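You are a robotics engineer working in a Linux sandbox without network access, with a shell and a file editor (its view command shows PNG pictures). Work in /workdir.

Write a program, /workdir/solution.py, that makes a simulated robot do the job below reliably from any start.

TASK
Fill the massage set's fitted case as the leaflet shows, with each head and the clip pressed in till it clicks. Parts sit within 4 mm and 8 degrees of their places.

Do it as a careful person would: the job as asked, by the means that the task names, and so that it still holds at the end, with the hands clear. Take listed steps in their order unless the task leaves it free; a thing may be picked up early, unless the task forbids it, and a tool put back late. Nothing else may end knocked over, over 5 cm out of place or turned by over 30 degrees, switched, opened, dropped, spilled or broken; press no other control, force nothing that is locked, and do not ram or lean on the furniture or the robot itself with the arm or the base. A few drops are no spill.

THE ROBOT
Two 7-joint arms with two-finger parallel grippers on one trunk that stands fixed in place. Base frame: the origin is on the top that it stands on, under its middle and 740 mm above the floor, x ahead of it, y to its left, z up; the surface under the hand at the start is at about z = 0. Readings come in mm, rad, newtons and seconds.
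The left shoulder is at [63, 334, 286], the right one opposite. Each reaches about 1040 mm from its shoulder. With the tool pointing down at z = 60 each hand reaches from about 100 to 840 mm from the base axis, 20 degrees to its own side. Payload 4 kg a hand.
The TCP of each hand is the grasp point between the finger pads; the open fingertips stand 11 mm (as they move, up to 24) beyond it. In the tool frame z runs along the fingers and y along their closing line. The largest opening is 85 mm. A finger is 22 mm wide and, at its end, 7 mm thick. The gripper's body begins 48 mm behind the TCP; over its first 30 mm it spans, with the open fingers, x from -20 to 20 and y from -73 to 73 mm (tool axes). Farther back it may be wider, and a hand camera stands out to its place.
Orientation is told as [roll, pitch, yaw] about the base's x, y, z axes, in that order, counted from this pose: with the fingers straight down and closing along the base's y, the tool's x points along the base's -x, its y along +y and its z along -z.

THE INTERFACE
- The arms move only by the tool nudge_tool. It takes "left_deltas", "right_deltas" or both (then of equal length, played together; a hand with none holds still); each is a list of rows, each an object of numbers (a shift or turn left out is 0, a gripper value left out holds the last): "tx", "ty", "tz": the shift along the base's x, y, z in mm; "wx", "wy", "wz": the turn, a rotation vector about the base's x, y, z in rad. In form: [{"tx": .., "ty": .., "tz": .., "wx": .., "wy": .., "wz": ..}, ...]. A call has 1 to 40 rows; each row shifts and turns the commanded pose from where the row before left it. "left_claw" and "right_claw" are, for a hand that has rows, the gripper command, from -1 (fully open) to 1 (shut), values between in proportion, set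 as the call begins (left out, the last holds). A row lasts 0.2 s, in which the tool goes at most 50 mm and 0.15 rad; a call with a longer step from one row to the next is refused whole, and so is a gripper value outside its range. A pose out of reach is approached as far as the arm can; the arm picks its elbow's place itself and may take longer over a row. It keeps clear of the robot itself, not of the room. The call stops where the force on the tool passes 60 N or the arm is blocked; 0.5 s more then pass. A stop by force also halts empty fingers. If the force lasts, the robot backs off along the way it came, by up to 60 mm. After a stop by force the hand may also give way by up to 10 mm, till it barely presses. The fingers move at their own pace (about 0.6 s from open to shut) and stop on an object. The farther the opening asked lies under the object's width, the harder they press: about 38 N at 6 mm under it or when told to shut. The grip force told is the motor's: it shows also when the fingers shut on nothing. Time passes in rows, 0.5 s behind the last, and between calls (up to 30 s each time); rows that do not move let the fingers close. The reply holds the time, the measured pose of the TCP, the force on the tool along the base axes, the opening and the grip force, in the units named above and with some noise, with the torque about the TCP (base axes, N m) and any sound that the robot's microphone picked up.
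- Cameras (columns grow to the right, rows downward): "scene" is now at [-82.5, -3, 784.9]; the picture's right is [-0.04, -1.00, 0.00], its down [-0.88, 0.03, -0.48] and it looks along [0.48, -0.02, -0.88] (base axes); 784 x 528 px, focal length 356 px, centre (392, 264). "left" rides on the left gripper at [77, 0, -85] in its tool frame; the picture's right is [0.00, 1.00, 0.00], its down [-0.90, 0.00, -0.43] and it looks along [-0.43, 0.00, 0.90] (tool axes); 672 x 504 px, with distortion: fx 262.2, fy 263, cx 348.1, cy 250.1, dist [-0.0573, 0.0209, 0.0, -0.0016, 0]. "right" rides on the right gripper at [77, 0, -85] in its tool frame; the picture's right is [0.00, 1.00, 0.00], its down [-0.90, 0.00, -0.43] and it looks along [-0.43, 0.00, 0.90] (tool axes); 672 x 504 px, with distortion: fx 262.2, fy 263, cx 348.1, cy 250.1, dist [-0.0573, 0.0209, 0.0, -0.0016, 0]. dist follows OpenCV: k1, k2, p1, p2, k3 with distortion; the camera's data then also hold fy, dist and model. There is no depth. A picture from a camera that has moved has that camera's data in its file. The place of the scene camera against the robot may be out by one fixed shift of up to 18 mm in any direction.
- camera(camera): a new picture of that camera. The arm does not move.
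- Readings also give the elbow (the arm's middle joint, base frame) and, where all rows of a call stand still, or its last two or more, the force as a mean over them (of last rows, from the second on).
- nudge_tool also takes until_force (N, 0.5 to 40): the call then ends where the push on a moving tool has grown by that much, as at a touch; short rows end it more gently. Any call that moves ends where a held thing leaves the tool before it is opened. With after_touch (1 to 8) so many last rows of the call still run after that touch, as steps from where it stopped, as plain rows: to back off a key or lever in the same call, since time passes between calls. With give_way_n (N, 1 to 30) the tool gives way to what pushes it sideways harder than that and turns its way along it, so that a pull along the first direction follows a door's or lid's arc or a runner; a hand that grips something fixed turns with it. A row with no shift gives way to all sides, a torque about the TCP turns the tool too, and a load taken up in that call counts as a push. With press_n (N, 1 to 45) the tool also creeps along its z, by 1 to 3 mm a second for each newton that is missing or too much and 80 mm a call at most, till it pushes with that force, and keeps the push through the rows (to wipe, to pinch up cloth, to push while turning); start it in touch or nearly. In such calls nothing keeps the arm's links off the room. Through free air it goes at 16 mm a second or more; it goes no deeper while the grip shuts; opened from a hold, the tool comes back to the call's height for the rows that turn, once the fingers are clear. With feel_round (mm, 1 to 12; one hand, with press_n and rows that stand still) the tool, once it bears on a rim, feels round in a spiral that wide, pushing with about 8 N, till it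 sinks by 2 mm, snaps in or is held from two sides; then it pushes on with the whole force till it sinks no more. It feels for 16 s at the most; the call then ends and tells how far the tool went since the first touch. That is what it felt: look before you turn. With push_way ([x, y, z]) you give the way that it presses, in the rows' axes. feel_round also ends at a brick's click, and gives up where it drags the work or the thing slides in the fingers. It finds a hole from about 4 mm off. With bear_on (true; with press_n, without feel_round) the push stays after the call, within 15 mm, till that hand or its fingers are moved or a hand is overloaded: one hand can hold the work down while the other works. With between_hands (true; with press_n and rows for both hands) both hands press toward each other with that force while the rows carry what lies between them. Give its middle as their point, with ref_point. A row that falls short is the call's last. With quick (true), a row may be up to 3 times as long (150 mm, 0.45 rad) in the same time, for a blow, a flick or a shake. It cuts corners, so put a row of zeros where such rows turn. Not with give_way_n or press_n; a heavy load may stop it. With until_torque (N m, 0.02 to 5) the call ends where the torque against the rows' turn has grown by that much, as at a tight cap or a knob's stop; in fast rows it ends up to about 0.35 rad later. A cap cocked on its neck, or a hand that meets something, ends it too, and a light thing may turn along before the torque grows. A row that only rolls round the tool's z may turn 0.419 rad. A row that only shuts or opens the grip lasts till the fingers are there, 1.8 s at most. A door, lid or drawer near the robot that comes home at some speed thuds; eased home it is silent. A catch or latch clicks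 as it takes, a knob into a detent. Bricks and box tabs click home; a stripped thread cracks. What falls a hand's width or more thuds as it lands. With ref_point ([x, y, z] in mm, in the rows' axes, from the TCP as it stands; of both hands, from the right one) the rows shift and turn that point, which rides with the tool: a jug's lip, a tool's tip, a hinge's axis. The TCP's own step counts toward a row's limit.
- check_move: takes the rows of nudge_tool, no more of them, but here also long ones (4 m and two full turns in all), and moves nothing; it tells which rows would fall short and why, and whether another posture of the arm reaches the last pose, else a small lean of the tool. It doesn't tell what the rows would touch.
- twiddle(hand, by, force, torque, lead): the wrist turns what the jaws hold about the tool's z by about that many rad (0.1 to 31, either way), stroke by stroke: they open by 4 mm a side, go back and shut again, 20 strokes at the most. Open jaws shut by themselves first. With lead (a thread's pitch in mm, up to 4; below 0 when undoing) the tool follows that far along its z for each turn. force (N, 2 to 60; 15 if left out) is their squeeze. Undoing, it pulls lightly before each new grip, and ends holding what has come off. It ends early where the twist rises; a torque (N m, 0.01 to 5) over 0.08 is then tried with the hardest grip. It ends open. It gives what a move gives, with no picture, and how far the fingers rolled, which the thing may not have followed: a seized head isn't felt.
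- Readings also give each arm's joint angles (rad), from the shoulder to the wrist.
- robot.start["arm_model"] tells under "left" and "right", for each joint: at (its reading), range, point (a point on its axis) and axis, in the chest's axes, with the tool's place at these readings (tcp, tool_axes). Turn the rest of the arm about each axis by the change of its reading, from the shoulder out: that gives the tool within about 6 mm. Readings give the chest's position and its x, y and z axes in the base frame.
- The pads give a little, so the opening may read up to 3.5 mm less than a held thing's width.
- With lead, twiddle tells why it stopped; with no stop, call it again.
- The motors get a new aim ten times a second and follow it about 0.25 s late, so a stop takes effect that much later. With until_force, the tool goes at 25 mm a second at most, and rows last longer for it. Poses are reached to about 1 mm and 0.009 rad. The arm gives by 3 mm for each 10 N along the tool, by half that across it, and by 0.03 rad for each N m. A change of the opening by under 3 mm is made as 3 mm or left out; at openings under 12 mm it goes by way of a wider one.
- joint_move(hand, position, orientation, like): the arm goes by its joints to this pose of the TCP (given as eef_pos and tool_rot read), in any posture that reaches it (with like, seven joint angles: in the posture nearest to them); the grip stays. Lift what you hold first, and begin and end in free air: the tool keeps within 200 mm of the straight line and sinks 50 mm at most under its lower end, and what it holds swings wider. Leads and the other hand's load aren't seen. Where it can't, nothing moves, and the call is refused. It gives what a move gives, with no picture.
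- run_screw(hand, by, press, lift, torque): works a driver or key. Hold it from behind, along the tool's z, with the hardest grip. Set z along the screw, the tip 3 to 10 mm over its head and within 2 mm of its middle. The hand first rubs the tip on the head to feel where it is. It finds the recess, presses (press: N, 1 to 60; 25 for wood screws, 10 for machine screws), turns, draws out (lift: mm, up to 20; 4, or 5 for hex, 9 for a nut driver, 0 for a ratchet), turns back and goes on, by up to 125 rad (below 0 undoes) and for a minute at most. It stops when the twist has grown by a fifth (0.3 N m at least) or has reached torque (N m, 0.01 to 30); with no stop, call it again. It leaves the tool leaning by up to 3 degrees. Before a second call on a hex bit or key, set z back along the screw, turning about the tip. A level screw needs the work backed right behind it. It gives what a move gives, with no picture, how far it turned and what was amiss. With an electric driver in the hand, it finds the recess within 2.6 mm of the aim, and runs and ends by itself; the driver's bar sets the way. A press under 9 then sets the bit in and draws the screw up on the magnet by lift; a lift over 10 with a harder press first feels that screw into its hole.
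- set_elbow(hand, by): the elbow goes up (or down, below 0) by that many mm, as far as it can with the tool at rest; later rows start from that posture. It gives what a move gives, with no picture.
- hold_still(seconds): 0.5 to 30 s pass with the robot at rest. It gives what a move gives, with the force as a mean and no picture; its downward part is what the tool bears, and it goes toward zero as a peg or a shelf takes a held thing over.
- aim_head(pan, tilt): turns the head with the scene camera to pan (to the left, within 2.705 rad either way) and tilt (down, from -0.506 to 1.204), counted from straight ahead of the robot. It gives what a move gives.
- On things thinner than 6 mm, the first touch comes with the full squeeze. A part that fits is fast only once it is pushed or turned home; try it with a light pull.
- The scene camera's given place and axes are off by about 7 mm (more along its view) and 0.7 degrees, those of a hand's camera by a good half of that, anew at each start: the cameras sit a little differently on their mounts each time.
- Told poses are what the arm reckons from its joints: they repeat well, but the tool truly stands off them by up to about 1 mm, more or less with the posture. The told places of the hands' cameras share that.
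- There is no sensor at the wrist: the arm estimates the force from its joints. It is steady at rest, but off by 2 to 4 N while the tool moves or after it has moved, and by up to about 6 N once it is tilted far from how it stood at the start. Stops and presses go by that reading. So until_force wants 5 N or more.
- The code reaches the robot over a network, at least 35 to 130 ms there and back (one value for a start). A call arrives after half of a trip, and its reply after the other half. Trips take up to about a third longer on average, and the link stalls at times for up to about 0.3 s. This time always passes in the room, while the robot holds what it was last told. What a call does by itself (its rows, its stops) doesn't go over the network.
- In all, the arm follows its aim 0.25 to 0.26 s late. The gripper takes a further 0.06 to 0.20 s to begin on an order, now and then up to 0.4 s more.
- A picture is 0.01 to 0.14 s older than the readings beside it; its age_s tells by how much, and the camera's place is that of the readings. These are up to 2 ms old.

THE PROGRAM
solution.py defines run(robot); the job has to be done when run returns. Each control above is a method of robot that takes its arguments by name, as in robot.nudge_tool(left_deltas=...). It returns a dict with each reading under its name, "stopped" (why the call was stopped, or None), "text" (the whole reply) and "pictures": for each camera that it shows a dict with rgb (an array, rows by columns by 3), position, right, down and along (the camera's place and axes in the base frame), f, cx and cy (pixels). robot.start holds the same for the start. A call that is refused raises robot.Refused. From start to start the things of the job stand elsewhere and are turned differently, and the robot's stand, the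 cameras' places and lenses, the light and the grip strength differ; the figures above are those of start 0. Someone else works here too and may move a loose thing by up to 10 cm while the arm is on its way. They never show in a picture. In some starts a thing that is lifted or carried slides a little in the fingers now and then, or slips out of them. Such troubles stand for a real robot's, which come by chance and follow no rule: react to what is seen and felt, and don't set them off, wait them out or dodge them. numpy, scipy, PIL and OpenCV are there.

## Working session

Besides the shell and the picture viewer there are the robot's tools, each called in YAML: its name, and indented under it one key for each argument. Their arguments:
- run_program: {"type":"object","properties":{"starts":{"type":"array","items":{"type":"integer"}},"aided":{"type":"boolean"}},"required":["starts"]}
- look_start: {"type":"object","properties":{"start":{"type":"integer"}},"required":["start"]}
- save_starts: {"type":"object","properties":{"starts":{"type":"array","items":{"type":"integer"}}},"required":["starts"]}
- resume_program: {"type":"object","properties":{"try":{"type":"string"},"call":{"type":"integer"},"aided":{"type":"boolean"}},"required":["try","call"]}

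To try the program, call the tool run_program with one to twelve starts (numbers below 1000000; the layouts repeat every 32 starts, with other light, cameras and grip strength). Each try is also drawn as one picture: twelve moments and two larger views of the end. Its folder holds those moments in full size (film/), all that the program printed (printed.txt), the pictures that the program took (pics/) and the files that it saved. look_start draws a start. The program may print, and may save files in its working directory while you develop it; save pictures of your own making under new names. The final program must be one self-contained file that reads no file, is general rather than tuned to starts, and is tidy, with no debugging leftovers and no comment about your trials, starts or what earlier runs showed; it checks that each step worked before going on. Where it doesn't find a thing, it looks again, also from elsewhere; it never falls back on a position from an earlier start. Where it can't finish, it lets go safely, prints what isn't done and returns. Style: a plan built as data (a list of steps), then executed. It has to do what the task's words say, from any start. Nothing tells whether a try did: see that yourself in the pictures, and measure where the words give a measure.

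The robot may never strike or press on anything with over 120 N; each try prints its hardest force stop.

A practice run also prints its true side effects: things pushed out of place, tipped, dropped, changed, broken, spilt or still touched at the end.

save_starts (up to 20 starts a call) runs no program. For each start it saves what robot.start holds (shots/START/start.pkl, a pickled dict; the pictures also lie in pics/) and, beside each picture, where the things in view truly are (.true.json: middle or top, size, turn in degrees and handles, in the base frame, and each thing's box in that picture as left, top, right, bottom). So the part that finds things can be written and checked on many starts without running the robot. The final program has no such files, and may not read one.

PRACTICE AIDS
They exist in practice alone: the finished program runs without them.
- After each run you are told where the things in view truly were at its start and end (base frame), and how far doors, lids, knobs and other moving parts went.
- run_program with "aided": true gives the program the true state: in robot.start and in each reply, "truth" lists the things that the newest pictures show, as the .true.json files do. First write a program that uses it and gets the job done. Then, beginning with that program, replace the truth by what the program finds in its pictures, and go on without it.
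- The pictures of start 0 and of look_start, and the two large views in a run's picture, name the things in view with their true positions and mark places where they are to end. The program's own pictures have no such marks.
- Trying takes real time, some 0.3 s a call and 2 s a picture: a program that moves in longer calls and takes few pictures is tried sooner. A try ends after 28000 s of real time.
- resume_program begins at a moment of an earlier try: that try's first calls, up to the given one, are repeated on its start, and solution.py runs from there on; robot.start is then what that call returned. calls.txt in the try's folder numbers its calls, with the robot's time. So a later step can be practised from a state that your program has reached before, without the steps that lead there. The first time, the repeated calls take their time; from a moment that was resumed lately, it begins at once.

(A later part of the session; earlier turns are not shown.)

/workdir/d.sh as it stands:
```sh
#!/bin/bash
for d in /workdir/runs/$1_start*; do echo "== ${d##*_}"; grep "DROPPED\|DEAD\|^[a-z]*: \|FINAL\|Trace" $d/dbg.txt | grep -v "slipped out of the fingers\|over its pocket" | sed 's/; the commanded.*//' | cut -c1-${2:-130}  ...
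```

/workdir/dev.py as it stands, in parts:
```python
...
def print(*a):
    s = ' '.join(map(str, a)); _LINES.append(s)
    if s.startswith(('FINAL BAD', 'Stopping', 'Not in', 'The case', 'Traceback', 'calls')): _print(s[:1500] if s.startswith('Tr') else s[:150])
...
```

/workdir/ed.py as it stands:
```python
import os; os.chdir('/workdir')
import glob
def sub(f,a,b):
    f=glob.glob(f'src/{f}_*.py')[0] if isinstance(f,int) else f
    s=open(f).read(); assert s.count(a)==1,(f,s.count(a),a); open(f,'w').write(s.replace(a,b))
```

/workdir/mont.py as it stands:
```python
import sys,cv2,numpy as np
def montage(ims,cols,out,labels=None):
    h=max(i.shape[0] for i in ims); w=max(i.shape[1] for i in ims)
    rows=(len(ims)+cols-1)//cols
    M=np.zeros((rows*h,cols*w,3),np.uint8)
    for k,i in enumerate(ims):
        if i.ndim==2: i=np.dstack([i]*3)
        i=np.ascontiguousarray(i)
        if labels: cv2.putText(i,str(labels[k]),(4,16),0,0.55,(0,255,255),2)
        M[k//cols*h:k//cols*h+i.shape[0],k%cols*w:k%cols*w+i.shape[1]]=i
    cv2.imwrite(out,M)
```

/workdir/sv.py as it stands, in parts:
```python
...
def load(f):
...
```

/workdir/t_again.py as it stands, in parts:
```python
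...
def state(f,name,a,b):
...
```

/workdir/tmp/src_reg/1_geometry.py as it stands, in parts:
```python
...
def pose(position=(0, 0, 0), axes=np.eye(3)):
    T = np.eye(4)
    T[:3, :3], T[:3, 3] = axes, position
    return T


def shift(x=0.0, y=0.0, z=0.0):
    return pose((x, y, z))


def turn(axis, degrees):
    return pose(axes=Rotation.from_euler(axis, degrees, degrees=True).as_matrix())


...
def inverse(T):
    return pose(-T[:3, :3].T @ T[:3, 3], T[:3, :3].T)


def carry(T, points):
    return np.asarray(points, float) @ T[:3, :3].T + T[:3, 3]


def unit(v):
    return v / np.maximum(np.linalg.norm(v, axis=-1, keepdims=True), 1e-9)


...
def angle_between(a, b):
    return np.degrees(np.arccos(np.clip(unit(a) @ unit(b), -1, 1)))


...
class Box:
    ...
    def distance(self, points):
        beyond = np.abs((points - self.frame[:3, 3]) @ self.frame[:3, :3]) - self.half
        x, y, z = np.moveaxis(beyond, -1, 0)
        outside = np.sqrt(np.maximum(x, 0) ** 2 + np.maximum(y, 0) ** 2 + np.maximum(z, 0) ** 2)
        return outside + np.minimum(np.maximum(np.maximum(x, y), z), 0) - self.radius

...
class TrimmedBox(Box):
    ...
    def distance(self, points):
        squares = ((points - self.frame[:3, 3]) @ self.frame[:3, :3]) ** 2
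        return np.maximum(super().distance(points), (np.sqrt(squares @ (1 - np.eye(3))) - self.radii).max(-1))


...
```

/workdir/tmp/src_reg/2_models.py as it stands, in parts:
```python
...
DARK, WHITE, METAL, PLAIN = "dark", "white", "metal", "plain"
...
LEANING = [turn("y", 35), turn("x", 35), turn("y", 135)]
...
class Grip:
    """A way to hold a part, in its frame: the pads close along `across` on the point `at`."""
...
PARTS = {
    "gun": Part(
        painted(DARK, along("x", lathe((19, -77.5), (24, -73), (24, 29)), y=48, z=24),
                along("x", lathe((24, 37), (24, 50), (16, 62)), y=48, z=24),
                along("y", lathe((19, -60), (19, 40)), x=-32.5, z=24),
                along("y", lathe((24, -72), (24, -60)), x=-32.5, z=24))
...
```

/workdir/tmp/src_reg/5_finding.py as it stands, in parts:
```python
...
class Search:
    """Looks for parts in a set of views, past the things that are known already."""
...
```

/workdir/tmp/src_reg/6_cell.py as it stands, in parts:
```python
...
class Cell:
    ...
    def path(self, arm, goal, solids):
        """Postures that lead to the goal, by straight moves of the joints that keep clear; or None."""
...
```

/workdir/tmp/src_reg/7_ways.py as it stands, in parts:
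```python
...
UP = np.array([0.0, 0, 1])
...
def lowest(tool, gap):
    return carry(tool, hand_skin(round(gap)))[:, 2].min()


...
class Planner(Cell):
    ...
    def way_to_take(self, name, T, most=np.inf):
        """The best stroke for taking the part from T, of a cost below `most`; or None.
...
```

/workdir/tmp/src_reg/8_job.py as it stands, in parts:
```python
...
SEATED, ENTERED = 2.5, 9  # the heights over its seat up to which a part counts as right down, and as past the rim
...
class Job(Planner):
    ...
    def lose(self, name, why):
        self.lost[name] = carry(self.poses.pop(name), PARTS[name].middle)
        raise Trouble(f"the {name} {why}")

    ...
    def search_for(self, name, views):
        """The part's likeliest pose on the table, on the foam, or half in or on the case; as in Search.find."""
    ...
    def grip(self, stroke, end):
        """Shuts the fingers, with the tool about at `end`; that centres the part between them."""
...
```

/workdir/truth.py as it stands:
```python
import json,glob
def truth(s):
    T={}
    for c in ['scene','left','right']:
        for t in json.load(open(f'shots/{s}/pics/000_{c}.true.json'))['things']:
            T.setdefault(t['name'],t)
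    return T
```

run_program:
  starts: [4,6,7]
  aided: true

```text
start 4: the program ran to its end; ended at 1740 s after 934 calls; force stops 0; side effects: none; picture: runs/041_start4/film.png
truly, at the start (base frame, mm): fitted case middle [389.0, 209.0, 15.0], turned -90.0 degrees; display massage gun middle [153.0, 612.0, 24.0], turned 133.0 degrees; battery pack middle [470.0, 505.0, 18.0], turned 19.0 degrees; charger middle [427.0, -120.0, 32.0], turned 3.0 degrees; oil bottle middle [672.0, -167.0, 38.0], turned -164.0 degrees; ball head middle [276.0, -139.0, 16.0], turned 101.0 degrees; flat head middle [585.0, -81.0, 15.0], turned -155.0 degrees; bullet head middle [352.0, -66.0, 12.0], turned -2.0 degrees; fork head middle [207.0, 48.0, 10.0], turned -30.0 degrees; cushion head middle [519.0, -248.0, 18.0], turned 152.0 degrees; wedge head middle [133.0, -44.0, 11.0], turned -135.0 degrees; dome head middle [267.0, -57.0, 14.0], turned 103.0 degrees; holding clip middle [164.0, 264.0, 10.0], turned -76.0 degrees; leaflet middle [633.0, 222.0, 133.0], turned -88.0 degrees; bulb cage middle [365.0, -375.0, 38.0], turned -90.0 degrees; pink shade middle [265.0, -375.0, 9.0], turned -90.0 degrees
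truly, at the end (base frame, mm): fitted case middle [389.0, 209.0, 15.0], turned -90.0 degrees; display massage gun middle [360.0, 288.0, 36.0], turned -89.0 degrees; battery pack middle [341.0, 167.0, 37.0], turned -90.0 degrees; charger middle [310.0, 88.0, 50.0], turned 91.0 degrees; oil bottle middle [385.0, 84.0, 50.0], turned 145.0 degrees; ball head middle [276.0, -139.0, 16.0], turned 101.0 degrees; flat head middle [585.0, -81.0, 15.0], turned -155.0 degrees; bullet head middle [352.0, -66.0, 12.0], turned -2.0 degrees; fork head middle [207.0, 48.0, 10.0], turned -30.0 degrees; cushion head middle [519.0, -248.0, 18.0], turned 152.0 degrees; wedge head middle [133.0, -44.0, 11.0], turned -135.0 degrees; dome head middle [267.0, -57.0, 14.0], turned 103.0 degrees; holding clip middle [164.0, 264.0, 10.0], turned -76.0 degrees; leaflet middle [633.0, 222.0, 133.0], turned -88.0 degrees; bulb cage middle [365.0, -375.0, 38.0], turned -90.0 degrees; bulb cage middle [365.0, -465.0, 38.0], turned -90.0 degrees
Not in the case: battery, battery, battery, battery, battery, charger, charger, charger.
FINAL BAD ['clip', 'ball', 'flat', 'bullet', 'fork', 'cushion', 'wedge', 'dome', 'battery', 'charger'] gun 2.0/0/1 clip 191.1/90/14 ball 538.4/78/0 fl
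calls 934 clock 1739.7 real 1080 cpu 174

start 6: the program ran to its end; ended at 777 s after 441 calls; force stops 0; side effects: none; picture: runs/041_start6/film.png
truly, at the start (base frame, mm): fitted case middle [350.0, 237.0, 15.0], turned -87.0 degrees; display massage gun middle [189.0, 611.0, 24.0], turned 127.0 degrees; battery pack middle [517.0, 533.0, 18.0], turned -92.0 degrees; charger middle [475.0, -145.0, 32.0], turned -139.0 degrees; oil bottle middle [316.0, -244.0, 38.0], turned -123.0 degrees; ball head middle [139.0, -102.0, 16.0], turned -175.0 degrees; flat head middle [369.0, -117.0, 15.0], turned 162.0 degrees; bullet head middle [260.0, -129.0, 12.0], turned 140.0 degrees; fork head middle [436.0, -27.0, 10.0], turned 144.0 degrees; cushion head middle [547.0, -223.0, 18.0], turned 111.0 degrees; wedge head middle [300.0, -32.0, 11.0], turned 41.0 degrees; dome head middle [241.0, -219.0, 14.0], turned -24.0 degrees; holding clip middle [100.0, 223.0, 10.0], turned -89.0 degrees; leaflet middle [586.0, 220.0, 133.0], turned -90.0 degrees; bulb cage middle [315.0, -325.0, 38.0], turned -90.0 degrees; bulb cage middle [315.0, -415.0, 38.0], turned -90.0 degrees
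truly, at the end (base frame, mm): fitted case middle [350.0, 237.0, 15.0], turned -87.0 degrees; display massage gun middle [319.0, 316.0, 36.0], turned -87.0 degrees; battery pack middle [303.0, 194.0, 36.0], turned 93.0 degrees; charger middle [279.0, 109.0, 44.0], turned -87.0 degrees; oil bottle middle [349.0, 112.0, 50.0], turned -67.0 degrees; ball head middle [139.0, -102.0, 16.0], turned -175.0 degrees; flat head middle [369.0, -117.0, 15.0], turned 162.0 degrees; bullet head middle [260.0, -129.0, 12.0], turned 140.0 degrees; fork head middle [436.0, -27.0, 10.0], turned 144.0 degrees; cushion head middle [547.0, -223.0, 18.0], turned 111.0 degrees; wedge head middle [300.0, -32.0, 11.0], turned 41.0 degrees; dome head middle [240.0, -221.0, 13.0], turned -75.0 degrees; holding clip middle [100.0, 223.0, 10.0], turned -89.0 degrees; leaflet middle [586.0, 220.0, 133.0], turned -90.0 degrees
Not in the case: battery, battery, battery, battery, battery.
FINAL BAD ['clip', 'ball', 'flat', 'bullet', 'fork', 'cushion', 'wedge', 'dome', 'battery'] gun 1.2/0/0 clip 236.2/90/2 ball 572.8/78/0 flat 464.3/78/
calls 441 clock 776.7 real 560 cpu 106

start 7: the program ran to its end; ended at 1523 s after 856 calls; force stops 0; side effects: none; picture: runs/041_start7/film.png
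truly, at the start (base frame, mm): fitted case middle [370.0, -130.0, 15.0], turned -90.0 degrees; display massage gun middle [276.0, 187.0, 24.0], turned 86.0 degrees; battery pack middle [190.0, -90.0, 18.0], turned -4.0 degrees; charger middle [110.0, -570.0, 32.0], turned 168.0 degrees; oil bottle middle [444.0, -375.0, 38.0], turned -3.0 degrees; ball head middle [165.0, -242.0, 16.0], turned -152.0 degrees; flat head middle [448.0, -562.0, 15.0], turned -58.0 degrees; bullet head middle [225.0, -373.0, 12.0], turned 118.0 degrees; fork head middle [347.0, -523.0, 10.0], turned 151.0 degrees; cushion head middle [378.0, -413.0, 18.0], turned -45.0 degrees; wedge head middle [257.0, -552.0, 11.0], turned -1.0 degrees; dome head middle [189.0, -488.0, 14.0], turned -66.0 degrees; holding clip middle [484.0, 184.0, 10.0], turned -127.0 degrees; leaflet middle [631.0, -146.0, 133.0], turned -87.0 degrees; bulb cage middle [365.0, -675.0, 38.0], turned -90.0 degrees; bulb cage middle [365.0, -765.0, 38.0], turned -90.0 degrees
truly, at the end (base frame, mm): fitted case middle [370.0, -130.0, 15.0], turned -90.0 degrees; display massage gun middle [340.0, -49.0, 36.0], turned -91.0 degrees; battery pack middle [320.0, -171.0, 30.0], turned -89.0 degrees; charger middle [292.0, -255.0, 44.0], turned -90.0 degrees; oil bottle middle [365.0, -254.0, 50.0], turned -57.0 degrees; ball head middle [165.0, -242.0, 16.0], turned -152.0 degrees; flat head middle [448.0, -562.0, 15.0], turned -58.0 degrees; bullet head middle [225.0, -373.0, 12.0], turned 118.0 degrees; fork head middle [347.0, -523.0, 10.0], turned 151.0 degrees; cushion head middle [378.0, -413.0, 18.0], turned -45.0 degrees; wedge head middle [257.0, -552.0, 11.0], turned -1.0 degrees; dome head middle [189.0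, -488.0, 14.0], turned -66.0 degrees; holding clip middle [484.0, 184.0, 10.0], turned -127.0 degrees; leaflet middle [631.0, -146.0, 133.0], turned -87.0 degrees
The case is filled.
FINAL BAD ['clip', 'ball', 'flat', 'bullet', 'fork', 'cushion', 'wedge', 'dome'] gun 2.0/0/1 clip 258.6/90/37 ball 391.7/78/0 flat 534.5/78/0 bullet 3
calls 856 clock 1522.4 real 1024 cpu 192
```

```bash
cd /workdir && ./d.sh 041 100; wc -l tmp/reg_out.txt; awk '$8=="None" || $8>3.5 || $6>3.5' tmp/reg_out.txt
```

```text
== start4
 1 done: [ 0.4  1.1 -0. ] 0
 1 DROPPED battery from 20 [ 0.4 -1.9] -> [-2.  1.  6.] tilt 31
 1 battery: the battery stands 13 mm too high
 1 battery: the left hand was stopped: stopped in row 4 (left hand): the held thing left the tool
 1 battery: the battery stands 14 mm too high
 1 battery: the left hand was stopped: stopped in row 4 (left hand): the held thing left the tool
 1 battery: the battery stands 14 mm too high
 1 battery: the left hand was stopped: stopped in row 4 (left hand): the held thing left the tool
 1 battery: the battery stands 14 mm too high
 1 battery: the left hand got no proper grip on the battery
 2 battery: the right hand got no proper grip on the battery
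 1 battery: the battery can't be taken from where it seems to lie
 1 battery: the battery may have tipped over
 1 done: [ 1.4  0.4 -0.5] 0
 1 DROPPED battery from 45 [ 1.2 -0.9] -> [-4. -0.  6.] tilt 29
 1 battery: the battery stands 12 mm too high
 1 battery: the left hand was stopped: stopped in row 4 (left hand): the held thing left the tool
 1 battery: the battery stands 14 mm too high
 1 battery: the left hand got no proper grip on the battery
 2 battery: the right hand got no proper grip on the battery
 1 battery: the battery can't be taken from where it seems to lie
 1 battery: the right hand was stopped: stopped in row 4 (right hand): the held thing left the tool
 4 DEAD: there is no way on for the battery
 1 DROPPED charger from 45 [-4.5  0. ] -> [-1. 36. -1.] tilt 90
 1 charger: the charger is not in its pocket
 1 done: [ 0.3 -0.6 -0. ] 0
 1 DROPPED charger from 20 [ 0.  -1.5] -> [-9.  4.  8.] tilt 21
 1 done: [-3.7 -8.6 -8. ] 22
 1 DROPPED charger from 8 [ 4.6 -4.3] -> [11. -0. 16.] tilt 0
 1 charger: the charger stands 16 mm too high
 6 charger: the charger stands 8 mm too high
 1 charger: the charger stands 7 mm too high
 1 charger: the charger stands 8 mm too high
 1 DEAD: the charger did not go in
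 1 DROPPED bottle from 20 [-0.7 -0.1] -> [ 0. -0.  0.] tilt 0
 1 done: [ 0.3  0.4 -0.5] 0
 1 DROPPED bottle from 20 [ 3.8 -3.5] -> [-25. -17.  -6.] tilt 89
 1 bottle: the bottle is not in its pocket
 1 done: [ 2.3  0.4 -0.5] 0
 1 DROPPED bottle from 20 [ 1.5 -0.7] -> [-1.  1.  0.] tilt 0
 1 done: [-0.7 -0.6 -0.5] 0
 1 FINAL BAD ['clip', 'ball', 'flat', 'bullet', 'fork', 'cushion', 'wedge', 'dome', 'battery', 'charger
== start6
 1 done: [-1.3  0.7  0. ] 0
 1 DROPPED battery from 45 [ 1.3 -2.3] -> [-2.  1.  6.] tilt 33
 1 battery: the battery stands 13 mm too high
 2 battery: the right hand got no proper grip on the battery
 1 battery: the left hand got no proper grip on the battery
 1 battery: the battery can't be taken from where it seems to lie
 5 DEAD: there is no way on for the battery
 1 DROPPED charger from 45 [ 0.4 -0.4] -> [1. 1. 0.] tilt 0
 1 done: [-1.3  1.   0. ] 0
 1 DROPPED charger from 8 [-1.1  4.6] -> [ 7. -0.  6.] tilt 22
 1 charger: the charger stands 7 mm too high
 1 charger: the right hand met something on its way to the charger
 1 done: [-1.3  0.   0. ] 0
 1 DROPPED charger from 8 [-3.4  0.3] -> [0. 2. 0.] tilt 0
 1 done: [-2.3  0.   0. ] 0
 1 bottle: the left arm did not get through: stopped (left hand): the held thing left the tool
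 1 DROPPED bottle from 8 [-0.3  1. ] -> [0. 0. 0.] tilt 0
 1 done: [-0.3  0.2 -0.5] 0
 1 DROPPED bottle from 20 [-2.3 -0.1] -> [0. 0. 0.] tilt 0
 1 done: [-0.3  0.2 -0.5] 0
 1 DROPPED bottle from 8 [-5.2  3.3] -> [ 7. 14.  4.] tilt 32
 1 bottle: the bottle is not in its pocket
 1 done: [ 0.7  0.2 -0.5] 0
 1 FINAL BAD ['clip', 'ball', 'flat', 'bullet', 'fork', 'cushion', 'wedge', 'dome', 'battery'] gun 1.2/
== start7
 1 done: [1.9 0.9 0. ] 0
 1 DROPPED battery from 45 [2.9 1.5] -> [ 4. -0.  8.] tilt 21
 1 done: [ 0.2 -0.9 -0.5] 0
 1 DROPPED battery from 45 [-2. -7.] -> [-1. -1.  6.] tilt 35
 1 battery: the battery stands 14 mm too high
 1 battery: the left hand got no proper grip on the battery
 1 battery: the right hand got no proper grip on the battery
 1 battery: the left hand got no proper grip on the battery
 1 battery: the battery can't be taken from where it seems to lie
 1 battery: the left hand was stopped: stopped in row 4 (left hand): the held thing left the tool
 1 battery: the battery may have tipped over
 1 done: [ 1.2  1.1 -0.5] 90
 1 DROPPED battery from 20 [1.4 0.3] -> [0. 1. 8.] tilt 90
 1 battery: the battery stands 3 mm too high
 1 done: [ 0.2  1.1 -0.5] 90
 1 DROPPED battery from 20 [ 1.6 -1.9] -> [ 3.  2. 16.] tilt 90
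 1 battery: the battery stands 16 mm too high
 1 battery: the battery is not where it was
 1 battery: the battery can't be taken from where it seems to lie
 1 battery: the battery may have tipped over
 1 done: [ 2.2  1.1 -0.5] 0
 1 DROPPED battery from 45 [-4.   3.3] -> [-1. -0.  8.] tilt 10
 1 battery: the battery stands 15 mm too high
 1 done: [ 2.2  0.1 -0.5] 0
 1 DROPPED charger from 20 [-0.   0.4] -> [ 0. -0.  0.] tilt 0
 1 done: [0.4 0.1 0. ] 0
 1 DROPPED charger from 45 [-3.8  4.5] -> [ 7. 34. -1.] tilt 90
 1 charger: the charger is not in its pocket
 1 done: [0.4 1.1 0. ] 0
 1 DROPPED charger from 20 [2.1 0.5] -> [ 0. -0.  0.] tilt 0
 1 done: [0.4 0.1 0. ] 0
 1 DROPPED bottle from 8 [-0.4  2.8] -> [8. 3. 2.] tilt 17
 1 bottle: the bottle stands 4 mm too high
 1 done: [ 1.4 -0.8 -0.5] 0
 1 DROPPED bottle from 20 [ 0.8 -6.9] -> [-29.   1.  -6.] tilt 89
 1 bottle: the bottle is not in its pocket
 1 done: [ 1.4  0.2 -0.5] 0
 1 DROPPED bottle from 8 [4.7 0.5] -> [-1. -0.  0.] tilt 0
 1 done: [ 0.4 -0.8 -0.5] 0
 1 FINAL BAD ['clip', 'ball', 'flat', 'bullet', 'fork', 'cushion', 'wedge', 'dome'] gun 2.0/0/1 clip 25
43 tmp/reg_out.txt
039_start1 charger 657 668 old 13.8 new 1.3 w 0.52 tilt 90 90 z 43.0 28 s
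025_start67 charger 950 961 old 13.6 new 147.2 w 0.22 tilt 146 84 z 48.0 30 s
025_start67 charger 1138 1150 old 3.8 new 5.4 w 0.47 tilt 103 90 z 15.0 22 s
```

```bash
cd /workdir && grep -A3 "FIND AGAIN battery" runs/041_start*/dbg.txt | grep -h "found\|stroke\|FIND" | cut -c1-230; grep -B3 -A22 "DROPPED charger from 8 \[ 4.6" runs/041_start4/dbg.txt | cut -c1-170
```

```text
runs/041_start4/dbg.txt:[185 387s] FIND AGAIN battery
runs/041_start4/dbg.txt-[208 432s]  found [ 0.2 -0.1 -0.3] {'name': 'battery pack', 'centre': [342.0, 170.0, 37.0], 'size': [35.0, 92.0, 35.0], 'yaw': -90.0, 'tilt': 48, 'foot_top_z': [12.0, 61.0]}
runs/041_start4/dbg.txt-[208 432s] stroke right battery at [338. 177.  57.] lean 15 w 40 cost 19.1
runs/041_start4/dbg.txt:[229 489s] FIND AGAIN battery
runs/041_start4/dbg.txt-[241 511s]  found [ 0.6 -0.2 -0. ] {'name': 'battery pack', 'centre': [136.0, 100.0, 18.0], 'size': [35.0, 92.0, 35.0], 'yaw': 31.0, 'tilt': 0, 'foot_top_z': [0.0, 35.0]}
runs/041_start4/dbg.txt-[241 511s] stroke right battery at [137. 100.  43.] lean 0 w 35 cost 0.9
runs/041_start4/dbg.txt:[350 720s] FIND AGAIN battery
runs/041_start4/dbg.txt-[373 762s]  found [-0.  -1.  -0.2] {'name': 'battery pack', 'centre': [342.0, 166.0, 37.0], 'size': [35.0, 92.0, 35.0], 'yaw': -90.0, 'tilt': 38, 'foot_top_z': [12.0, 61.0]}
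runs/041_start4/dbg.txt-[373 762s] stroke right battery at [342. 157.  63.] lean 0 w 40 cost 24.3
runs/041_start4/dbg.txt:[383 788s] FIND AGAIN battery
runs/041_start4/dbg.txt-[395 812s]  found [ 0.  -1.1 -0.8] {'name': 'battery pack', 'centre': [342.0, 166.0, 37.0], 'size': [35.0, 92.0, 35.0], 'yaw': -90.0, 'tilt': 38, 'foot_top_z': [12.0, 61.0]}
runs/041_start6/dbg.txt:[140 313s] FIND AGAIN battery
runs/041_start6/dbg.txt-[151 328s]  found [ 0.1 -0.3 -0.3] {'name': 'battery pack', 'centre': [303.0, 194.0, 36.0], 'size': [35.0, 92.0, 35.0], 'yaw': 94.0, 'tilt': 36, 'foot_top_z': [12.0, 61.0]}
runs/041_start7/dbg.txt:[171 328s] FIND AGAIN battery
runs/041_start7/dbg.txt-[183 352s]  found [ 0.3 -0.9 -0.3] {'name': 'battery pack', 'centre': [321.0, -172.0, 37.0], 'size': [35.0, 92.0, 35.0], 'yaw': -90.0, 'tilt': 37, 'foot_top_z': [12.0, 61.0]}
runs/041_start7/dbg.txt-[183 352s] stroke left battery at [ 321. -181.   62.] lean 0 w 40 cost 24.2
runs/041_start7/dbg.txt:[194 378s] FIND AGAIN battery
runs/041_start7/dbg.txt-[206 397s]  found [-0.4 -0.1  0.3] {'name': 'battery pack', 'centre': [323.0, -170.0, 37.0], 'size': [35.0, 92.0, 35.0], 'yaw': -90.0, 'tilt': 51, 'foot_top_z': [12.0, 61.0]}
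runs/041_start7/dbg.txt-[206 397s] stroke left battery at [ 323. -176.   58.] lean 0 w 40 cost 17.2
runs/041_start7/dbg.txt:[226 452s] FIND AGAIN battery
runs/041_start7/dbg.txt-[249 492s]  found [0.2 0.7 0.2] {'name': 'battery pack', 'centre': [176.0, -21.0, 18.0], 'size': [35.0, 92.0, 35.0], 'yaw': 126.0, 'tilt': 90, 'foot_top_z': [0.0, 35.0]}
runs/041_start7/dbg.txt-[249 492s] stroke left battery at [176. -20.  43.] lean 0 w 35 cost 0.5
runs/041_start7/dbg.txt:[380 717s] FIND AGAIN battery
runs/041_start7/dbg.txt-[392 738s]  found [ 0.4 -0.2  0.6] {'name': 'battery pack', 'centre': [319.0, -165.0, 44.0], 'size': [35.0, 92.0, 35.0], 'yaw': 105.0, 'tilt': 42, 'foot_top_z': [12.0, 77.0]}
runs/041_start7/dbg.txt:[392 738s] FIND AGAIN battery
runs/041_start7/dbg.txt-[403 763s]  found [ 0.2 -0.3  0.7] {'name': 'battery pack', 'centre': [319.0, -165.0, 44.0], 'size': [35.0, 92.0, 35.0], 'yaw': 105.0, 'tilt': 42, 'foot_top_z': [12.0, 77.0]}
runs/041_start7/dbg.txt-[403 763s] stroke left battery at [ 319. -172.   68.] lean 0 w 40 cost 20.2
runs/041_start7/dbg.txt:[423 812s] FIND AGAIN battery
runs/041_start7/dbg.txt-[435 833s]  found [-0.4  0.1 -0.3] {'name': 'battery pack', 'centre': [175.0, -20.0, 18.0], 'size': [35.0, 92.0, 35.0], 'yaw': -59.0, 'tilt': 0, 'foot_top_z': [0.0, 35.0]}
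runs/041_start7/dbg.txt-[435 833s] stroke left battery at [175. -20.  43.] lean 0 w 35 cost 0.5
[515 1023s]  refit  [-3.7 -8.6 -6.8]
[518 1028s] stroke right charger at [311.  83.  59.] lean 0 w 29 cost 0.1
[520 1028s]  load 1 (0.32 n38 0.0/0.0) (0.59 n66 4.7/4.1) [-2.   0.6 -0.6 -0.9 -4.   0.1] err [-0.3 -5.5 -3.5] tilt 4/18 gap 28.8
DROPPED charger from 8 [ 4.6 -4.3] -> [11. -0. 16.] tilt 0
charger: the charger slipped out over its pocket
[533 1041s] stroke right charger at [311.  83. 100.] lean 0 w 0 cost 0.1
[536 1045s]  feel {} miss [-0.33  0.37 30.5 ] F [-1.3 -1.5  2.3] gap 0.0 True None
[537 1047s]  feel {'force': 18, 'step': 2} miss [ 1.63  4.44 27.8 ] F [-1.5 -1.2  1.9] gap 0.0 True None
charger: the charger stands 16 mm too high
[540 1049s] stroke right charger at [311.  83.  68.] lean 0 w 29 cost 0.1
[543 1052s]  refit (0.56 n56 1.7/8.9) [ 1.   9.9 -6.6]
[543 1052s] stroke right charger at [312.  82.  68.] lean 0 w 29 cost 0.2
[545 1054s]  refit (0.56 n56 1.5/0.1) [ 1.6 11.2 -6.6]
[548 1059s]  refit (0.68 n116 4.5/0.1) [ 0.7  6.8 -6.4]
[551 1064s] stroke right charger at [311.  84.  59.] lean 0 w 29 cost 0.1
[553 1065s]  load 1 (0.06 n7 0.0/0.0) (0.91 n125 7.1/2.5) [5.5 0.3 0.2 0.4 2.4 0.1] err [ 0.2  4.7 -6.9] tilt 2/1 gap 28.8
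[559 1072s]  feel {'force': 10, 'step': 3} miss [-0.6  -0.54 22.49] F [-1.   0.2  1.8] gap 28.8 True bottom 21.9
   TEXT 560 nudge_tool ['the right tool went since the first touch: [-0.5, -3.1, -0.9]']
[564 1095s] stroke right charger at [311.  83. 100.] lean 0 w 0 cost 0.0
[568 1101s]  feel {} miss [ 0.17  0.97 22.7 ] F [-1.   0.6  1.4] gap 0.0 True None
[569 1103s]  feel {'force': 18, 'step': 2} miss [ 2.43  4.84 27.7 ] F [-1.4  0.8  2.7] gap 0.0 True None
charger: the charger stands 8 mm too high
[572 1106s] stroke right charger at [311.  83.  63.] lean 0 w 29 cost 0.1
[574 1109s]  refit  [ 0.3 -3.6 -2.5]
[576 1114s]  refit  [ 0.3 -3.6 -2.5]
[579 1118s] stroke right charger at [311.  83.  59.] lean 0 w 29 cost 0.1
```

```bash
cd /workdir && PYTHONPATH=. python - <<'E'
from ed import sub
sub(7,'''        for depth in (10, 7, 5, 3) if 0.25 < abs(across[2]) < 0.9 else ():
            yield replace(grip, across=unit(across * (1, 1, 0)) @ T[:3, :3], width=grip.width + 5, depth=depth,
                          cost=grip.cost + 15 - depth, askew=True)
''','''        if 0.25 < abs(across[2]) < 0.9:
            across = unit(across * (1, 1, 0)) @ T[:3, :3]
            piece = np.argmin([b.distance(np.array(grip.at)) for b in part.boxes])
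            span = (part.pieces[piece][0] - grip.at) @ across
            for depth in (14, 10, 7, 5, 3):
                yield Grip(grip.at + across * (span.min() + span.max()) / 2, across, np.ptp(span), depth,
                           cost=grip.cost + 19 - depth, askew=True)
''')
sub(2,'''        self.colours = list(''','''        self.dark = self.pieces[0][1] == DARK  # it hardly shows in its pocket
        self.colours = list(''')
sub(8,'if PARTS[name].tops and np.hypot(*(T - place)[:2, 3]) < 8:','if PARTS[name].tops and PARTS[name].dark and np.hypot(*(T - place)[:2, 3]) < 8:')
sub(8,'''                    self.poses[name] = shift(z=high * 0.6) @ self.poses[name]
                    raise''','''                    self.poses[name] = shift(z=high * 0.6) @ self.poses[name]
                    if high > LEANS and self.stood_high.count(name) % 2 != PARTS[name].dark:
                        self.lose(name, "seems to lean in its pocket")
                    raise''')
sub(8,'''SEATED, ENTERED = 2.5, 9  # the heights over its seat up to which a part counts as right down, and as past the rim
''','''SEATED, LEANS, ENTERED = 2.5, 6, 9  # the heights over its seat up to which a part is right down, level, past the rim
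''')
E
cat > tmp/g7.py <<'E'
import sys; sys.path.insert(0,'/workdir')
from t_again import *
cases=[('040_start1','flat',391,403),('040_start3','flat',280,291),('040_start4','bullet',363,374),('039_start3','clip',115,127),('041_start6','battery',140,151),('041_start4','battery',383,395),('040_start4','ball',187,220)]
import os
for f,name,a,b in cases:
    fn=f'/workdir/tmp/st2_{f}_{name}.pkl'
    j,V,t=state(f,name,a,b if not os.path.exists(fn) else a)
    if os.path.exists(fn): T=pickle.load(open(fn,'rb'))
    else: w,T=j.search_for(name,V); pickle.dump(T,open(fn,'wb'))
    p=PARTS[name]; j.poses[name]=T
    for k in range(2):
        t0=time.time(); s=j.way_to_take(name,T)
        print(f,name,(carry(T,p.middle)-t['centre']).round(), (inverse(j.case)@T)[:3,2], None if s is None else (s.arm.side,round(s.cost,1),round(s.load.width),round(s.opening),s.load.askew,'low',round(lowest(s.end,s.load.width)),s.end[:3,2]),round(time.time()-t0),'s',flush=True)
        if s: break
        j.awkward.add(name)
E
timeout 570 python tmp/g7.py
```

```text
040_start1 flat [-1.  1. -1.] [-0.56 -0.59  0.58] None 4 s
040_start1 flat [-1.  1. -1.] [-0.56 -0.59  0.58] ('left', np.float64(38.5), 34, 42, True, 'low', 44, array([-0.25, -0.29, -0.92])) 4 s
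040_start3 flat [-1.  1. -1.] [-0.58 -0.6   0.55] None 7 s
040_start3 flat [-1.  1. -1.] [-0.58 -0.6   0.55] ('left', np.float64(17.1), 20, 28, False, 'low', 32, array([-0., -0., -1.])) 7 s
040_start4 bullet [ 1. -0. -1.] [-0.54 -0.08  0.84] None 12 s
040_start4 bullet [ 1. -0. -1.] [-0.54 -0.08  0.84] ('left', np.float64(3.5), 24, 44, False, 'low', 47, array([-0.03, -0.  , -1.  ])) 1 s
039_start3 clip [-1. -0. -2.] [-0.02  0.6   0.8 ] ('left', np.float64(29.5), 22, 30, True, 'low', 59, array([-0.,  0., -1.])) 8 s
041_start6 battery [ 0.  0. -0.] [-0.82 -0.01 -0.57] None 0 s
041_start6 battery [ 0.  0. -0.] [-0.82 -0.01 -0.57] None 0 s
041_start4 battery [-0. -1. -1.] [-0.79  0.   -0.61] None 0 s
041_start4 battery [-0. -1. -1.] [-0.79  0.   -0.61] None 0 s
040_start4 ball [ 1. -0. -1.] [ 0.06  0.75 -0.66] ('right', np.float64(8.5), 20, 28, False, 'low', 34, array([ 0.27,  0.2 , -0.94])) 5 s
```

```bash
cd /workdir && PYTHONPATH=. python - <<'E'
from ed import sub
sub(2,'LEANING = [turn("y", 35), turn("x", 35), turn("y", 135)]\n','')
sub(2,'''        self.dark = self''','''        self.leans = [turn("y", 35), turn("x", 35)] + [turn("y", 135)] * bool(self.side_grips)  # after a fall
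        self.dark = self''')
sub(8,'rests = part.rests + LEANING','rests = part.rests + part.leans')
E
rm tmp/st2_041*; sed -i "s/^import os/import os; cases=cases[4:6]/" tmp/g7.py; timeout 570 python tmp/g7.py; wc -l tmp/reg_out.txt; awk '$8=="None" || $8>3.5 || $6>3.5' tmp/reg_out.txt
```

```text
041_start6 battery [ 0.  0. -0.] [-0.57 -0.01  0.82] ('right', np.float64(17.2), 44, 64, True, 'low', 32, array([ 0., -0., -1.])) 4 s
041_start4 battery [-0. -1. -1.] [ 0.79 -0.    0.62] ('right', np.float64(17.2), 44, 64, True, 'low', 32, array([ 0.,  0., -1.])) 4 s
53 tmp/reg_out.txt
039_start1 charger 657 668 old 13.8 new 1.3 w 0.52 tilt 90 90 z 43.0 28 s
025_start67 charger 950 961 old 13.6 new 147.2 w 0.22 tilt 146 84 z 48.0 30 s
025_start67 charger 1138 1150 old 3.8 new 5.4 w 0.47 tilt 103 90 z 15.0 22 s
025_start70 battery 679 735 old 513.4 new 503.5 w 0.17 tilt 27 11 z 77.0 14 s
025_start75 charger 711 744 old 293.9 new 256.1 w 0.35 tilt 37 0 z 60.0 43 s
036_start88 charger 469 481 old 0.4 new 317.4 w 0.18 tilt 42 90 z 15.0 21 s
```

```bash
cd /workdir && cat > tmp/g8.py <<'E'
import sys; sys.path.insert(0,'/workdir')
from t_again import *
f,name,a,b=sys.argv[1:5]
j,V,t=state(f,name,int(a),int(b)); p=PARTS[name]; print(t)
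om=Search.match
def m(self,part,rests,spot,level):
    r=om(self,part,rests,spot,level)
    if r and (max(s for s,_,_ in r)>0.3 or np.linalg.norm(spot-t['centre'])<50): print('  spot',spot.round(),level,[(round(float(s),2),round(angle_between(T[:3,2],UP))) for s,T,_ in r],len(r[0][2]))
    return r
Search.match=m
of=fit_part
def fp(part,T,views,**k):
    r=of(part,T,views,**k); print('    fit',carry(r.pose,p.middle).round(),round(angle_between(r.pose[:3,2],UP)),round(r.share,2),r.count); return r
import lib; lib.fit_part=fp
w,T=j.search_for(name,V); print(w)
E
timeout 300 python tmp/g8.py 036_start88 charger 469 481 | cut -c1-220 | head -60
```

```text
{'name': 'charger', 'centre': [182.0, -194.0, 15.0], 'size': [45.0, 29.0, 64.0], 'yaw': 135.0, 'tilt': 90, 'foot_top_z': [0.0, 29.0]}
  spot [ 188. -188.   32.] 0 [(0.41, 0), (0.83, 90), (0.81, 90), (0.8, 90), (0.8, 90), (0.49, 90), (0.49, 90), (0.26, 35), (0.27, 35), (0.31, 135), (0.28, 135)] 4
  spot [ 504. -696.   32.] 0 [(0.32, 0), (0.46, 90), (0.41, 90), (0.38, 90), (0.46, 90), (0.42, 90), (0.87, 35), (0.42, 35), (1.69, 135)] 1
  spot [ 396. -640.   32.] 0 [(0.38, 0), (0.37, 90), (0.34, 90), (0.49, 90), (0.41, 90), (0.4, 90), (2.07, 35), (0.57, 35), (3.16, 135)] 1
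  spot [652. 476.  32.] 0 [(0.24, 0), (0.23, 90), (0.23, 90), (0.23, 90), (0.23, 90), (0.3, 90), (0.29, 90), (0.22, 35), (0.22, 35), (0.21, 135), (0.2, 135)] 1
  spot [ 284. -516.   32.] 0 [(0.26, 0), (0.22, 90), (0.21, 90), (0.35, 90), (1.33, 35), (0.41, 35), (1.13, 135)] 2
  spot [568. 488.  32.] 0 [(0.15, 0), (0.16, 90), (0.15, 90), (0.15, 90), (0.15, 90), (0.23, 90), (0.22, 90), (0.19, 90), (0.28, 35), (0.2, 35), (0.31, 135)] 1
  spot [ -48. -648.   32.] 0 [(0.23, 0), (0.17, 90), (0.16, 90), (0.14, 90), (0.14, 90), (0.27, 90), (0.62, 35), (0.53, 35), (0.75, 135)] 2
  spot [156. 412.  32.] 0 [(0.16, 0), (0.1, 90), (0.09, 90), (0.18, 90), (1.64, 35), (0.19, 35), (3.88, 135)] 1
  spot [ -48. -448.   32.] 0 [(0.22, 0), (0.16, 90), (0.16, 90), (0.15, 90), (0.14, 90), (0.21, 90), (0.21, 90), (0.47, 35), (0.47, 35), (0.47, 135), (0.46, 135)] 2
  spot [ 400. -564.   32.] 0 [(0.15, 0), (0.15, 90), (0.14, 90), (0.13, 90), (0.13, 90), (0.21, 90), (0.18, 90), (0.17, 90), (0.77, 35), (0.48, 35), (0.88, 135)] 2
  spot [664. 396.  32.] 0 [(0.17, 0), (0.13, 90), (0.13, 90), (0.13, 90), (0.13, 90), (0.19, 90), (0.19, 90), (0.16, 90), (0.43, 35), (0.19, 35), (0.65, 135)] 1
  spot [ -48. -328.   32.] 0 [(0.22, 0), (0.17, 90), (0.17, 90), (0.16, 90), (0.15, 90), (0.22, 90), (0.22, 90), (0.5, 35), (0.46, 35), (0.5, 135), (0.48, 135)] 3
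  spot [ -48. -368.   32.] 0 [(0.21, 0), (0.17, 90), (0.16, 90), (0.15, 90), (0.14, 90), (0.21, 90), (0.21, 90), (0.5, 35), (0.46, 35), (0.49, 135), (0.49, 135)] 2
  spot [ -48. -536.   32.] 0 [(0.21, 0), (0.15, 90), (0.15, 90), (0.14, 90), (0.14, 90), (0.21, 90), (0.2, 90), (0.47, 35), (0.45, 35), (0.47, 135), (0.46, 135)] 2
  spot [-48. 200.  32.] 0 [(0.19, 0), (0.16, 90), (0.15, 90), (0.14, 90), (0.13, 90), (0.22, 90), (0.2, 90), (0.46, 35), (0.43, 35), (0.46, 135), (0.45, 135)] 2
  spot [-48. 244.  32.] 0 [(0.21, 0), (0.2, 90), (0.17, 90), (0.17, 90), (0.27, 90), (0.25, 90), (0.51, 35), (0.45, 35), (0.52, 135), (0.52, 135)] 2
  spot [-52. 136.  32.] 0 [(0.16, 0), (0.13, 90), (0.12, 90), (0.12, 90), (0.11, 90), (0.17, 90), (0.17, 90), (0.42, 35), (0.37, 35), (0.42, 135), (0.42, 135)] 2
  spot [ 124. -312.   32.] 0 [(0.13, 0), (0.26, 90), (0.2, 90), (0.17, 90), (0.43, 35), (0.34, 35), (0.34, 135)] 4
  spot [ -48. -160.   32.] 0 [(0.16, 0), (0.09, 90), (0.09, 90), (0.09, 90), (0.08, 90), (0.16, 90), (0.16, 90), (0.35, 35), (0.26, 35), (0.36, 135), (0.33, 135)] 3
  spot [-44. -88.  32.] 0 [(0.16, 0), (0.12, 90), (0.11, 90), (0.11, 90), (0.18, 90), (0.17, 90), (0.48, 35), (0.34, 35), (0.45, 135), (0.45, 135)] 3
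    fit [190. 395.  28.] 134 0.05 3
    fit [187. 398.  28.] 135 0.05 3
    fit [194. 398.  28.] 132 0.06 3
    fit [ 377. -664.   30.] 135 0.36 17
    fit [ 377. -665.   31.] 141 0.57 32
    fit [ 368. -660.   30.] 126 0.42 18
    fit [ 365. -651.   36.] 27 0.71 29
    fit [ 492. -683.   31.] 132 0.25 13
    fit [185. 404.  36.] 37 0.19 10
    fit [ 279. -491.   40.] 37 0.23 30
    fit [ 306. -507.   36.] 134 0.21 34
    fit [ 379. -545.   24.] 135 0.46 48
  spot [296. 160.  60.] 28.0 [(0.42, 0), (0.45, 90), (0.4, 90), (0.37, 90), (0.36, 90), (0.58, 90), (0.51, 90), (0.47, 35), (0.45, 35), (0.42, 135), (0.39, 135)] 3
  spot [416. 148.  60.] 28.0 [(0.33, 0), (0.31, 90), (0.3, 90), (0.29, 90), (0.29, 90), (0.37, 90), (0.36, 90), (0.34, 90), (0.31, 90), (0.42, 35), (0.43, 35), (0.43, 135), (0.42, 135)] 1
  spot [368. 152.  60.] 28.0 [(0.28, 0), (0.4, 90), (0.4, 90), (0.35, 90), (0.34, 90), (0.43, 90), (0.35, 90), (0.36, 35), (0.35, 35), (0.37, 135), (0.37, 135)] 1
  spot [408.   4.  60.] 28.0 [(0.44, 0), (0.6, 90), (0.56, 90), (0.55, 90), (0.53, 90), (0.49, 90), (0.71, 35), (0.46, 35), (0.69, 135)] 1
  spot [396. -68.  60.] 28.0 [(0.25, 0), (0.27, 90), (0.25, 90), (0.25, 90), (0.23, 90), (0.34, 90), (0.28, 90), (0.64, 35), (0.37, 35), (1.06, 135)] 2
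  spot [324. 108.  60.] 28.0 [(0.31, 0), (0.3, 90), (0.25, 90), (0.25, 90), (0.36, 90), (1.43, 35), (0.44, 35), (1.01, 135)] 3
  spot [496. 148.  60.] 28.0 [(0.25, 0), (0.18, 90), (0.18, 90), (0.17, 90), (0.17, 90), (0.29, 90), (0.24, 90), (0.23, 90), (0.46, 35), (0.33, 35), (0.46, 135)] 1
  spot [416.  56.  60.] 28.0 [(0.44, 0), (0.33, 90), (0.4, 90), (0.33, 90), (1.15, 35), (0.68, 35), (1.14, 135)] 1
  spot [ 464. -152.   60.] 28.0 [(0.27, 0), (0.41, 90), (0.35, 90), (0.35, 90), (0.38, 90), (0.34, 90), (0.34, 90), (0.92, 35), (0.84, 35), (0.53, 135)] 2
  spot [ 456. -208.   60.] 28.0 [(0.21, 0), (0.27, 90), (0.24, 90), (0.24, 90), (0.22, 90), (0.31, 90), (0.26, 90), (0.5, 35), (0.5, 35), (0.42, 135), (0.34, 135)] 3
  spot [328.   0.  60.] 28.0 [(0.17, 0), (0.16, 90), (0.16, 90), (0.15, 90), (0.15, 90), (0.21, 90), (0.2, 90), (0.18, 90), (0.17, 90), (0.28, 35), (0.22, 35), (0.33, 135)] 4
    fit [303.  95.  56.] 31 0.3 23
    fit [304. 104.  51.] 42 0.45 38
    fit [300.  97.  58.] 42 0.49 55
    fit [382.  25.  65.] 36 0.94 16
    fit [383.  44.  66.] 31 0.58 14
    fit [384.  49.  66.] 35 0.41 7
    fit [381.  54.  58.] 129 0.49 17
    fit [377. -80.  60.] 131 0.15 15
    fit [304.  82.  53.] 147 0.44 60
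    fit [ 469. -165.   71.] 40 0.24 22
    fit [ 459. -169.   74.] 48 0.35 39
    fit [422.  16.  65.] 27 0.48 13
  spot [424. 148.  48.] 16.0 [(0.35, 0), (0.31, 90), (0.3, 90), (0.3, 90), (0.3, 90), (0.38, 90), (0.37, 90), (0.35, 90), (0.42, 35), (0.44, 35), (0.43, 135), (0.42, 135)] 1
  spot [372. 156.  48.] 16.0 [(0.29, 0), (0.41, 90), (0.41, 90), (0.36, 90), (0.35, 90), (0.44, 90), (0.37, 90), (0.38, 35), (0.34, 35), (0.38, 135), (0.37, 135)] 1
  spot [416.   4.  48.] 16.0 [(0.43, 0), (0.59, 90), (0.52, 90), (0.54, 90), (0.52, 90), (0.48, 90), (0.7, 35), (0.43, 35), (0.68, 135)] 1
  spot [392. -56.  48.] 16.0 [(0.23, 0), (0.3, 90), (0.29, 90), (0.27, 90), (0.26, 90), (0.24, 90), (0.23, 90), (0.21, 90), (0.42, 35), (0.26, 35), (0.6, 135)] 4
```

```bash
cd /workdir && pkill xargs; sleep 1; pkill -f reg_one; PYTHONPATH=. python - <<'E'
from ed import sub
sub(5,'points[points[:, 2] > points[:, 2].max() - 2]','points[points[:, 2] > points[:, 2].mean()]')
E
timeout 300 python tmp/g8.py 036_start88 charger 469 481 | cut -c1-200 | grep -v "fit" | awk 'NR<9'; ls tmp/*.py | tr '\n' ' '; ls *.py | tr '\n' ' '
```

```text
{'name': 'charger', 'centre': [182.0, -194.0, 15.0], 'size': [45.0, 29.0, 64.0], 'yaw': 135.0, 'tilt': 90, 'foot_top_z': [0.0, 29.0]}
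  spot [ 188. -188.   32.] 0 [(0.41, 0), (0.8, 90), (0.78, 90), (0.78, 90), (0.78, 90), (0.5, 90), (0.49, 90), (0.35, 35), (0.38, 35), (0.33, 135), (0.33, 135)] 4
  spot [ 504. -700.   32.] 0 [(0.35, 0), (0.48, 90), (0.43, 90), (0.4, 90), (0.51, 90), (0.43, 90), (0.47, 35), (0.4, 35), (0.4, 135), (0.35, 135)] 1
  spot [ 396. -640.   32.] 0 [(0.37, 0), (0.36, 90), (0.36, 90), (0.31, 90), (0.29, 90), (0.46, 90), (0.41, 90), (0.43, 35), (0.38, 35), (0.45, 135), (0.38, 135)] 1
  spot [ 284. -520.   32.] 0 [(0.28, 0), (0.23, 90), (0.22, 90), (0.35, 90), (0.35, 35), (0.33, 35), (0.28, 135)] 2
  spot [ -48. -648.   32.] 0 [(0.23, 0), (0.17, 90), (0.17, 90), (0.15, 90), (0.14, 90), (0.26, 90), (0.21, 90), (0.23, 35), (0.31, 35), (0.25, 135), (0.22, 135)] 2
  spot [-48. 244.  32.] 0 [(0.21, 0), (0.2, 90), (0.17, 90), (0.17, 90), (0.27, 90), (0.24, 90), (0.28, 35), (0.3, 35), (0.21, 135), (0.2, 135)] 2
  spot [416. 148.  60.] 28.0 [(0.32, 0), (0.3, 90), (0.29, 90), (0.28, 90), (0.28, 90), (0.36, 90), (0.35, 90), (0.33, 90), (0.32, 90), (0.38, 35), (0.41, 35), (0.3, 135), (0.3, 135)] 1
tmp/b72.py tmp/batt.py tmp/bias.py tmp/bias2.py tmp/c.py tmp/c2.py tmp/ch1.py tmp/ch10.py tmp/ch2.py tmp/ch3.py tmp/ch4.py tmp/ch5.py tmp/ch6.py tmp/ch7.py tmp/ch8.py tmp/ch9.py tmp/cmp.py tmp/cs.py tmp/e1.py tmp/e2.py tmp/e3.py tmp/f.py tmp/f40.py tmp/f40b.py tmp/f40c.py tmp/f42.py tmp/f77.py tmp/fb.py tmp/fc.py tmp/foam.py tmp/g.py tmp/g1.py tmp/g2.py tmp/g3.py tmp/g4.py tmp/g5.py tmp/g6.py tmp/g7.py tmp/g8.py tmp/gaps.py tmp/h.py tmp/k.py tmp/l.py tmp/mem.py tmp/mk77.py tmp/mksurv.py tmp/mount.py tmp/p71.py tmp/reg_one.py tmp/slips.py tmp/solution_final_v1.py tmp/st1.py tmp/st2.py tmp/st3.py tmp/unused.py tmp/verify.py ba.py base.py base2.py brief.py cal1.py dev.py drops.py ed.py exp1.py exp2.py exp3.py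 exp4.py exp5.py exp6.py exp7.py exp_ref.py fake.py force.py geo.py kin0.py laydrops.py lib.py lowdrops.py mont.py ov.py replay.py resume77.py solution.py sv.py t_again.py t_arm.py t_cand.py t_dark.py t_dbg.py t_find.py t_find2.py t_find3.py t_leaf.py t_look.py t_mc.py t_mc2.py t_models.py t_plan.py t_stat.py t_stock.py t_survey.py truth.py 
```

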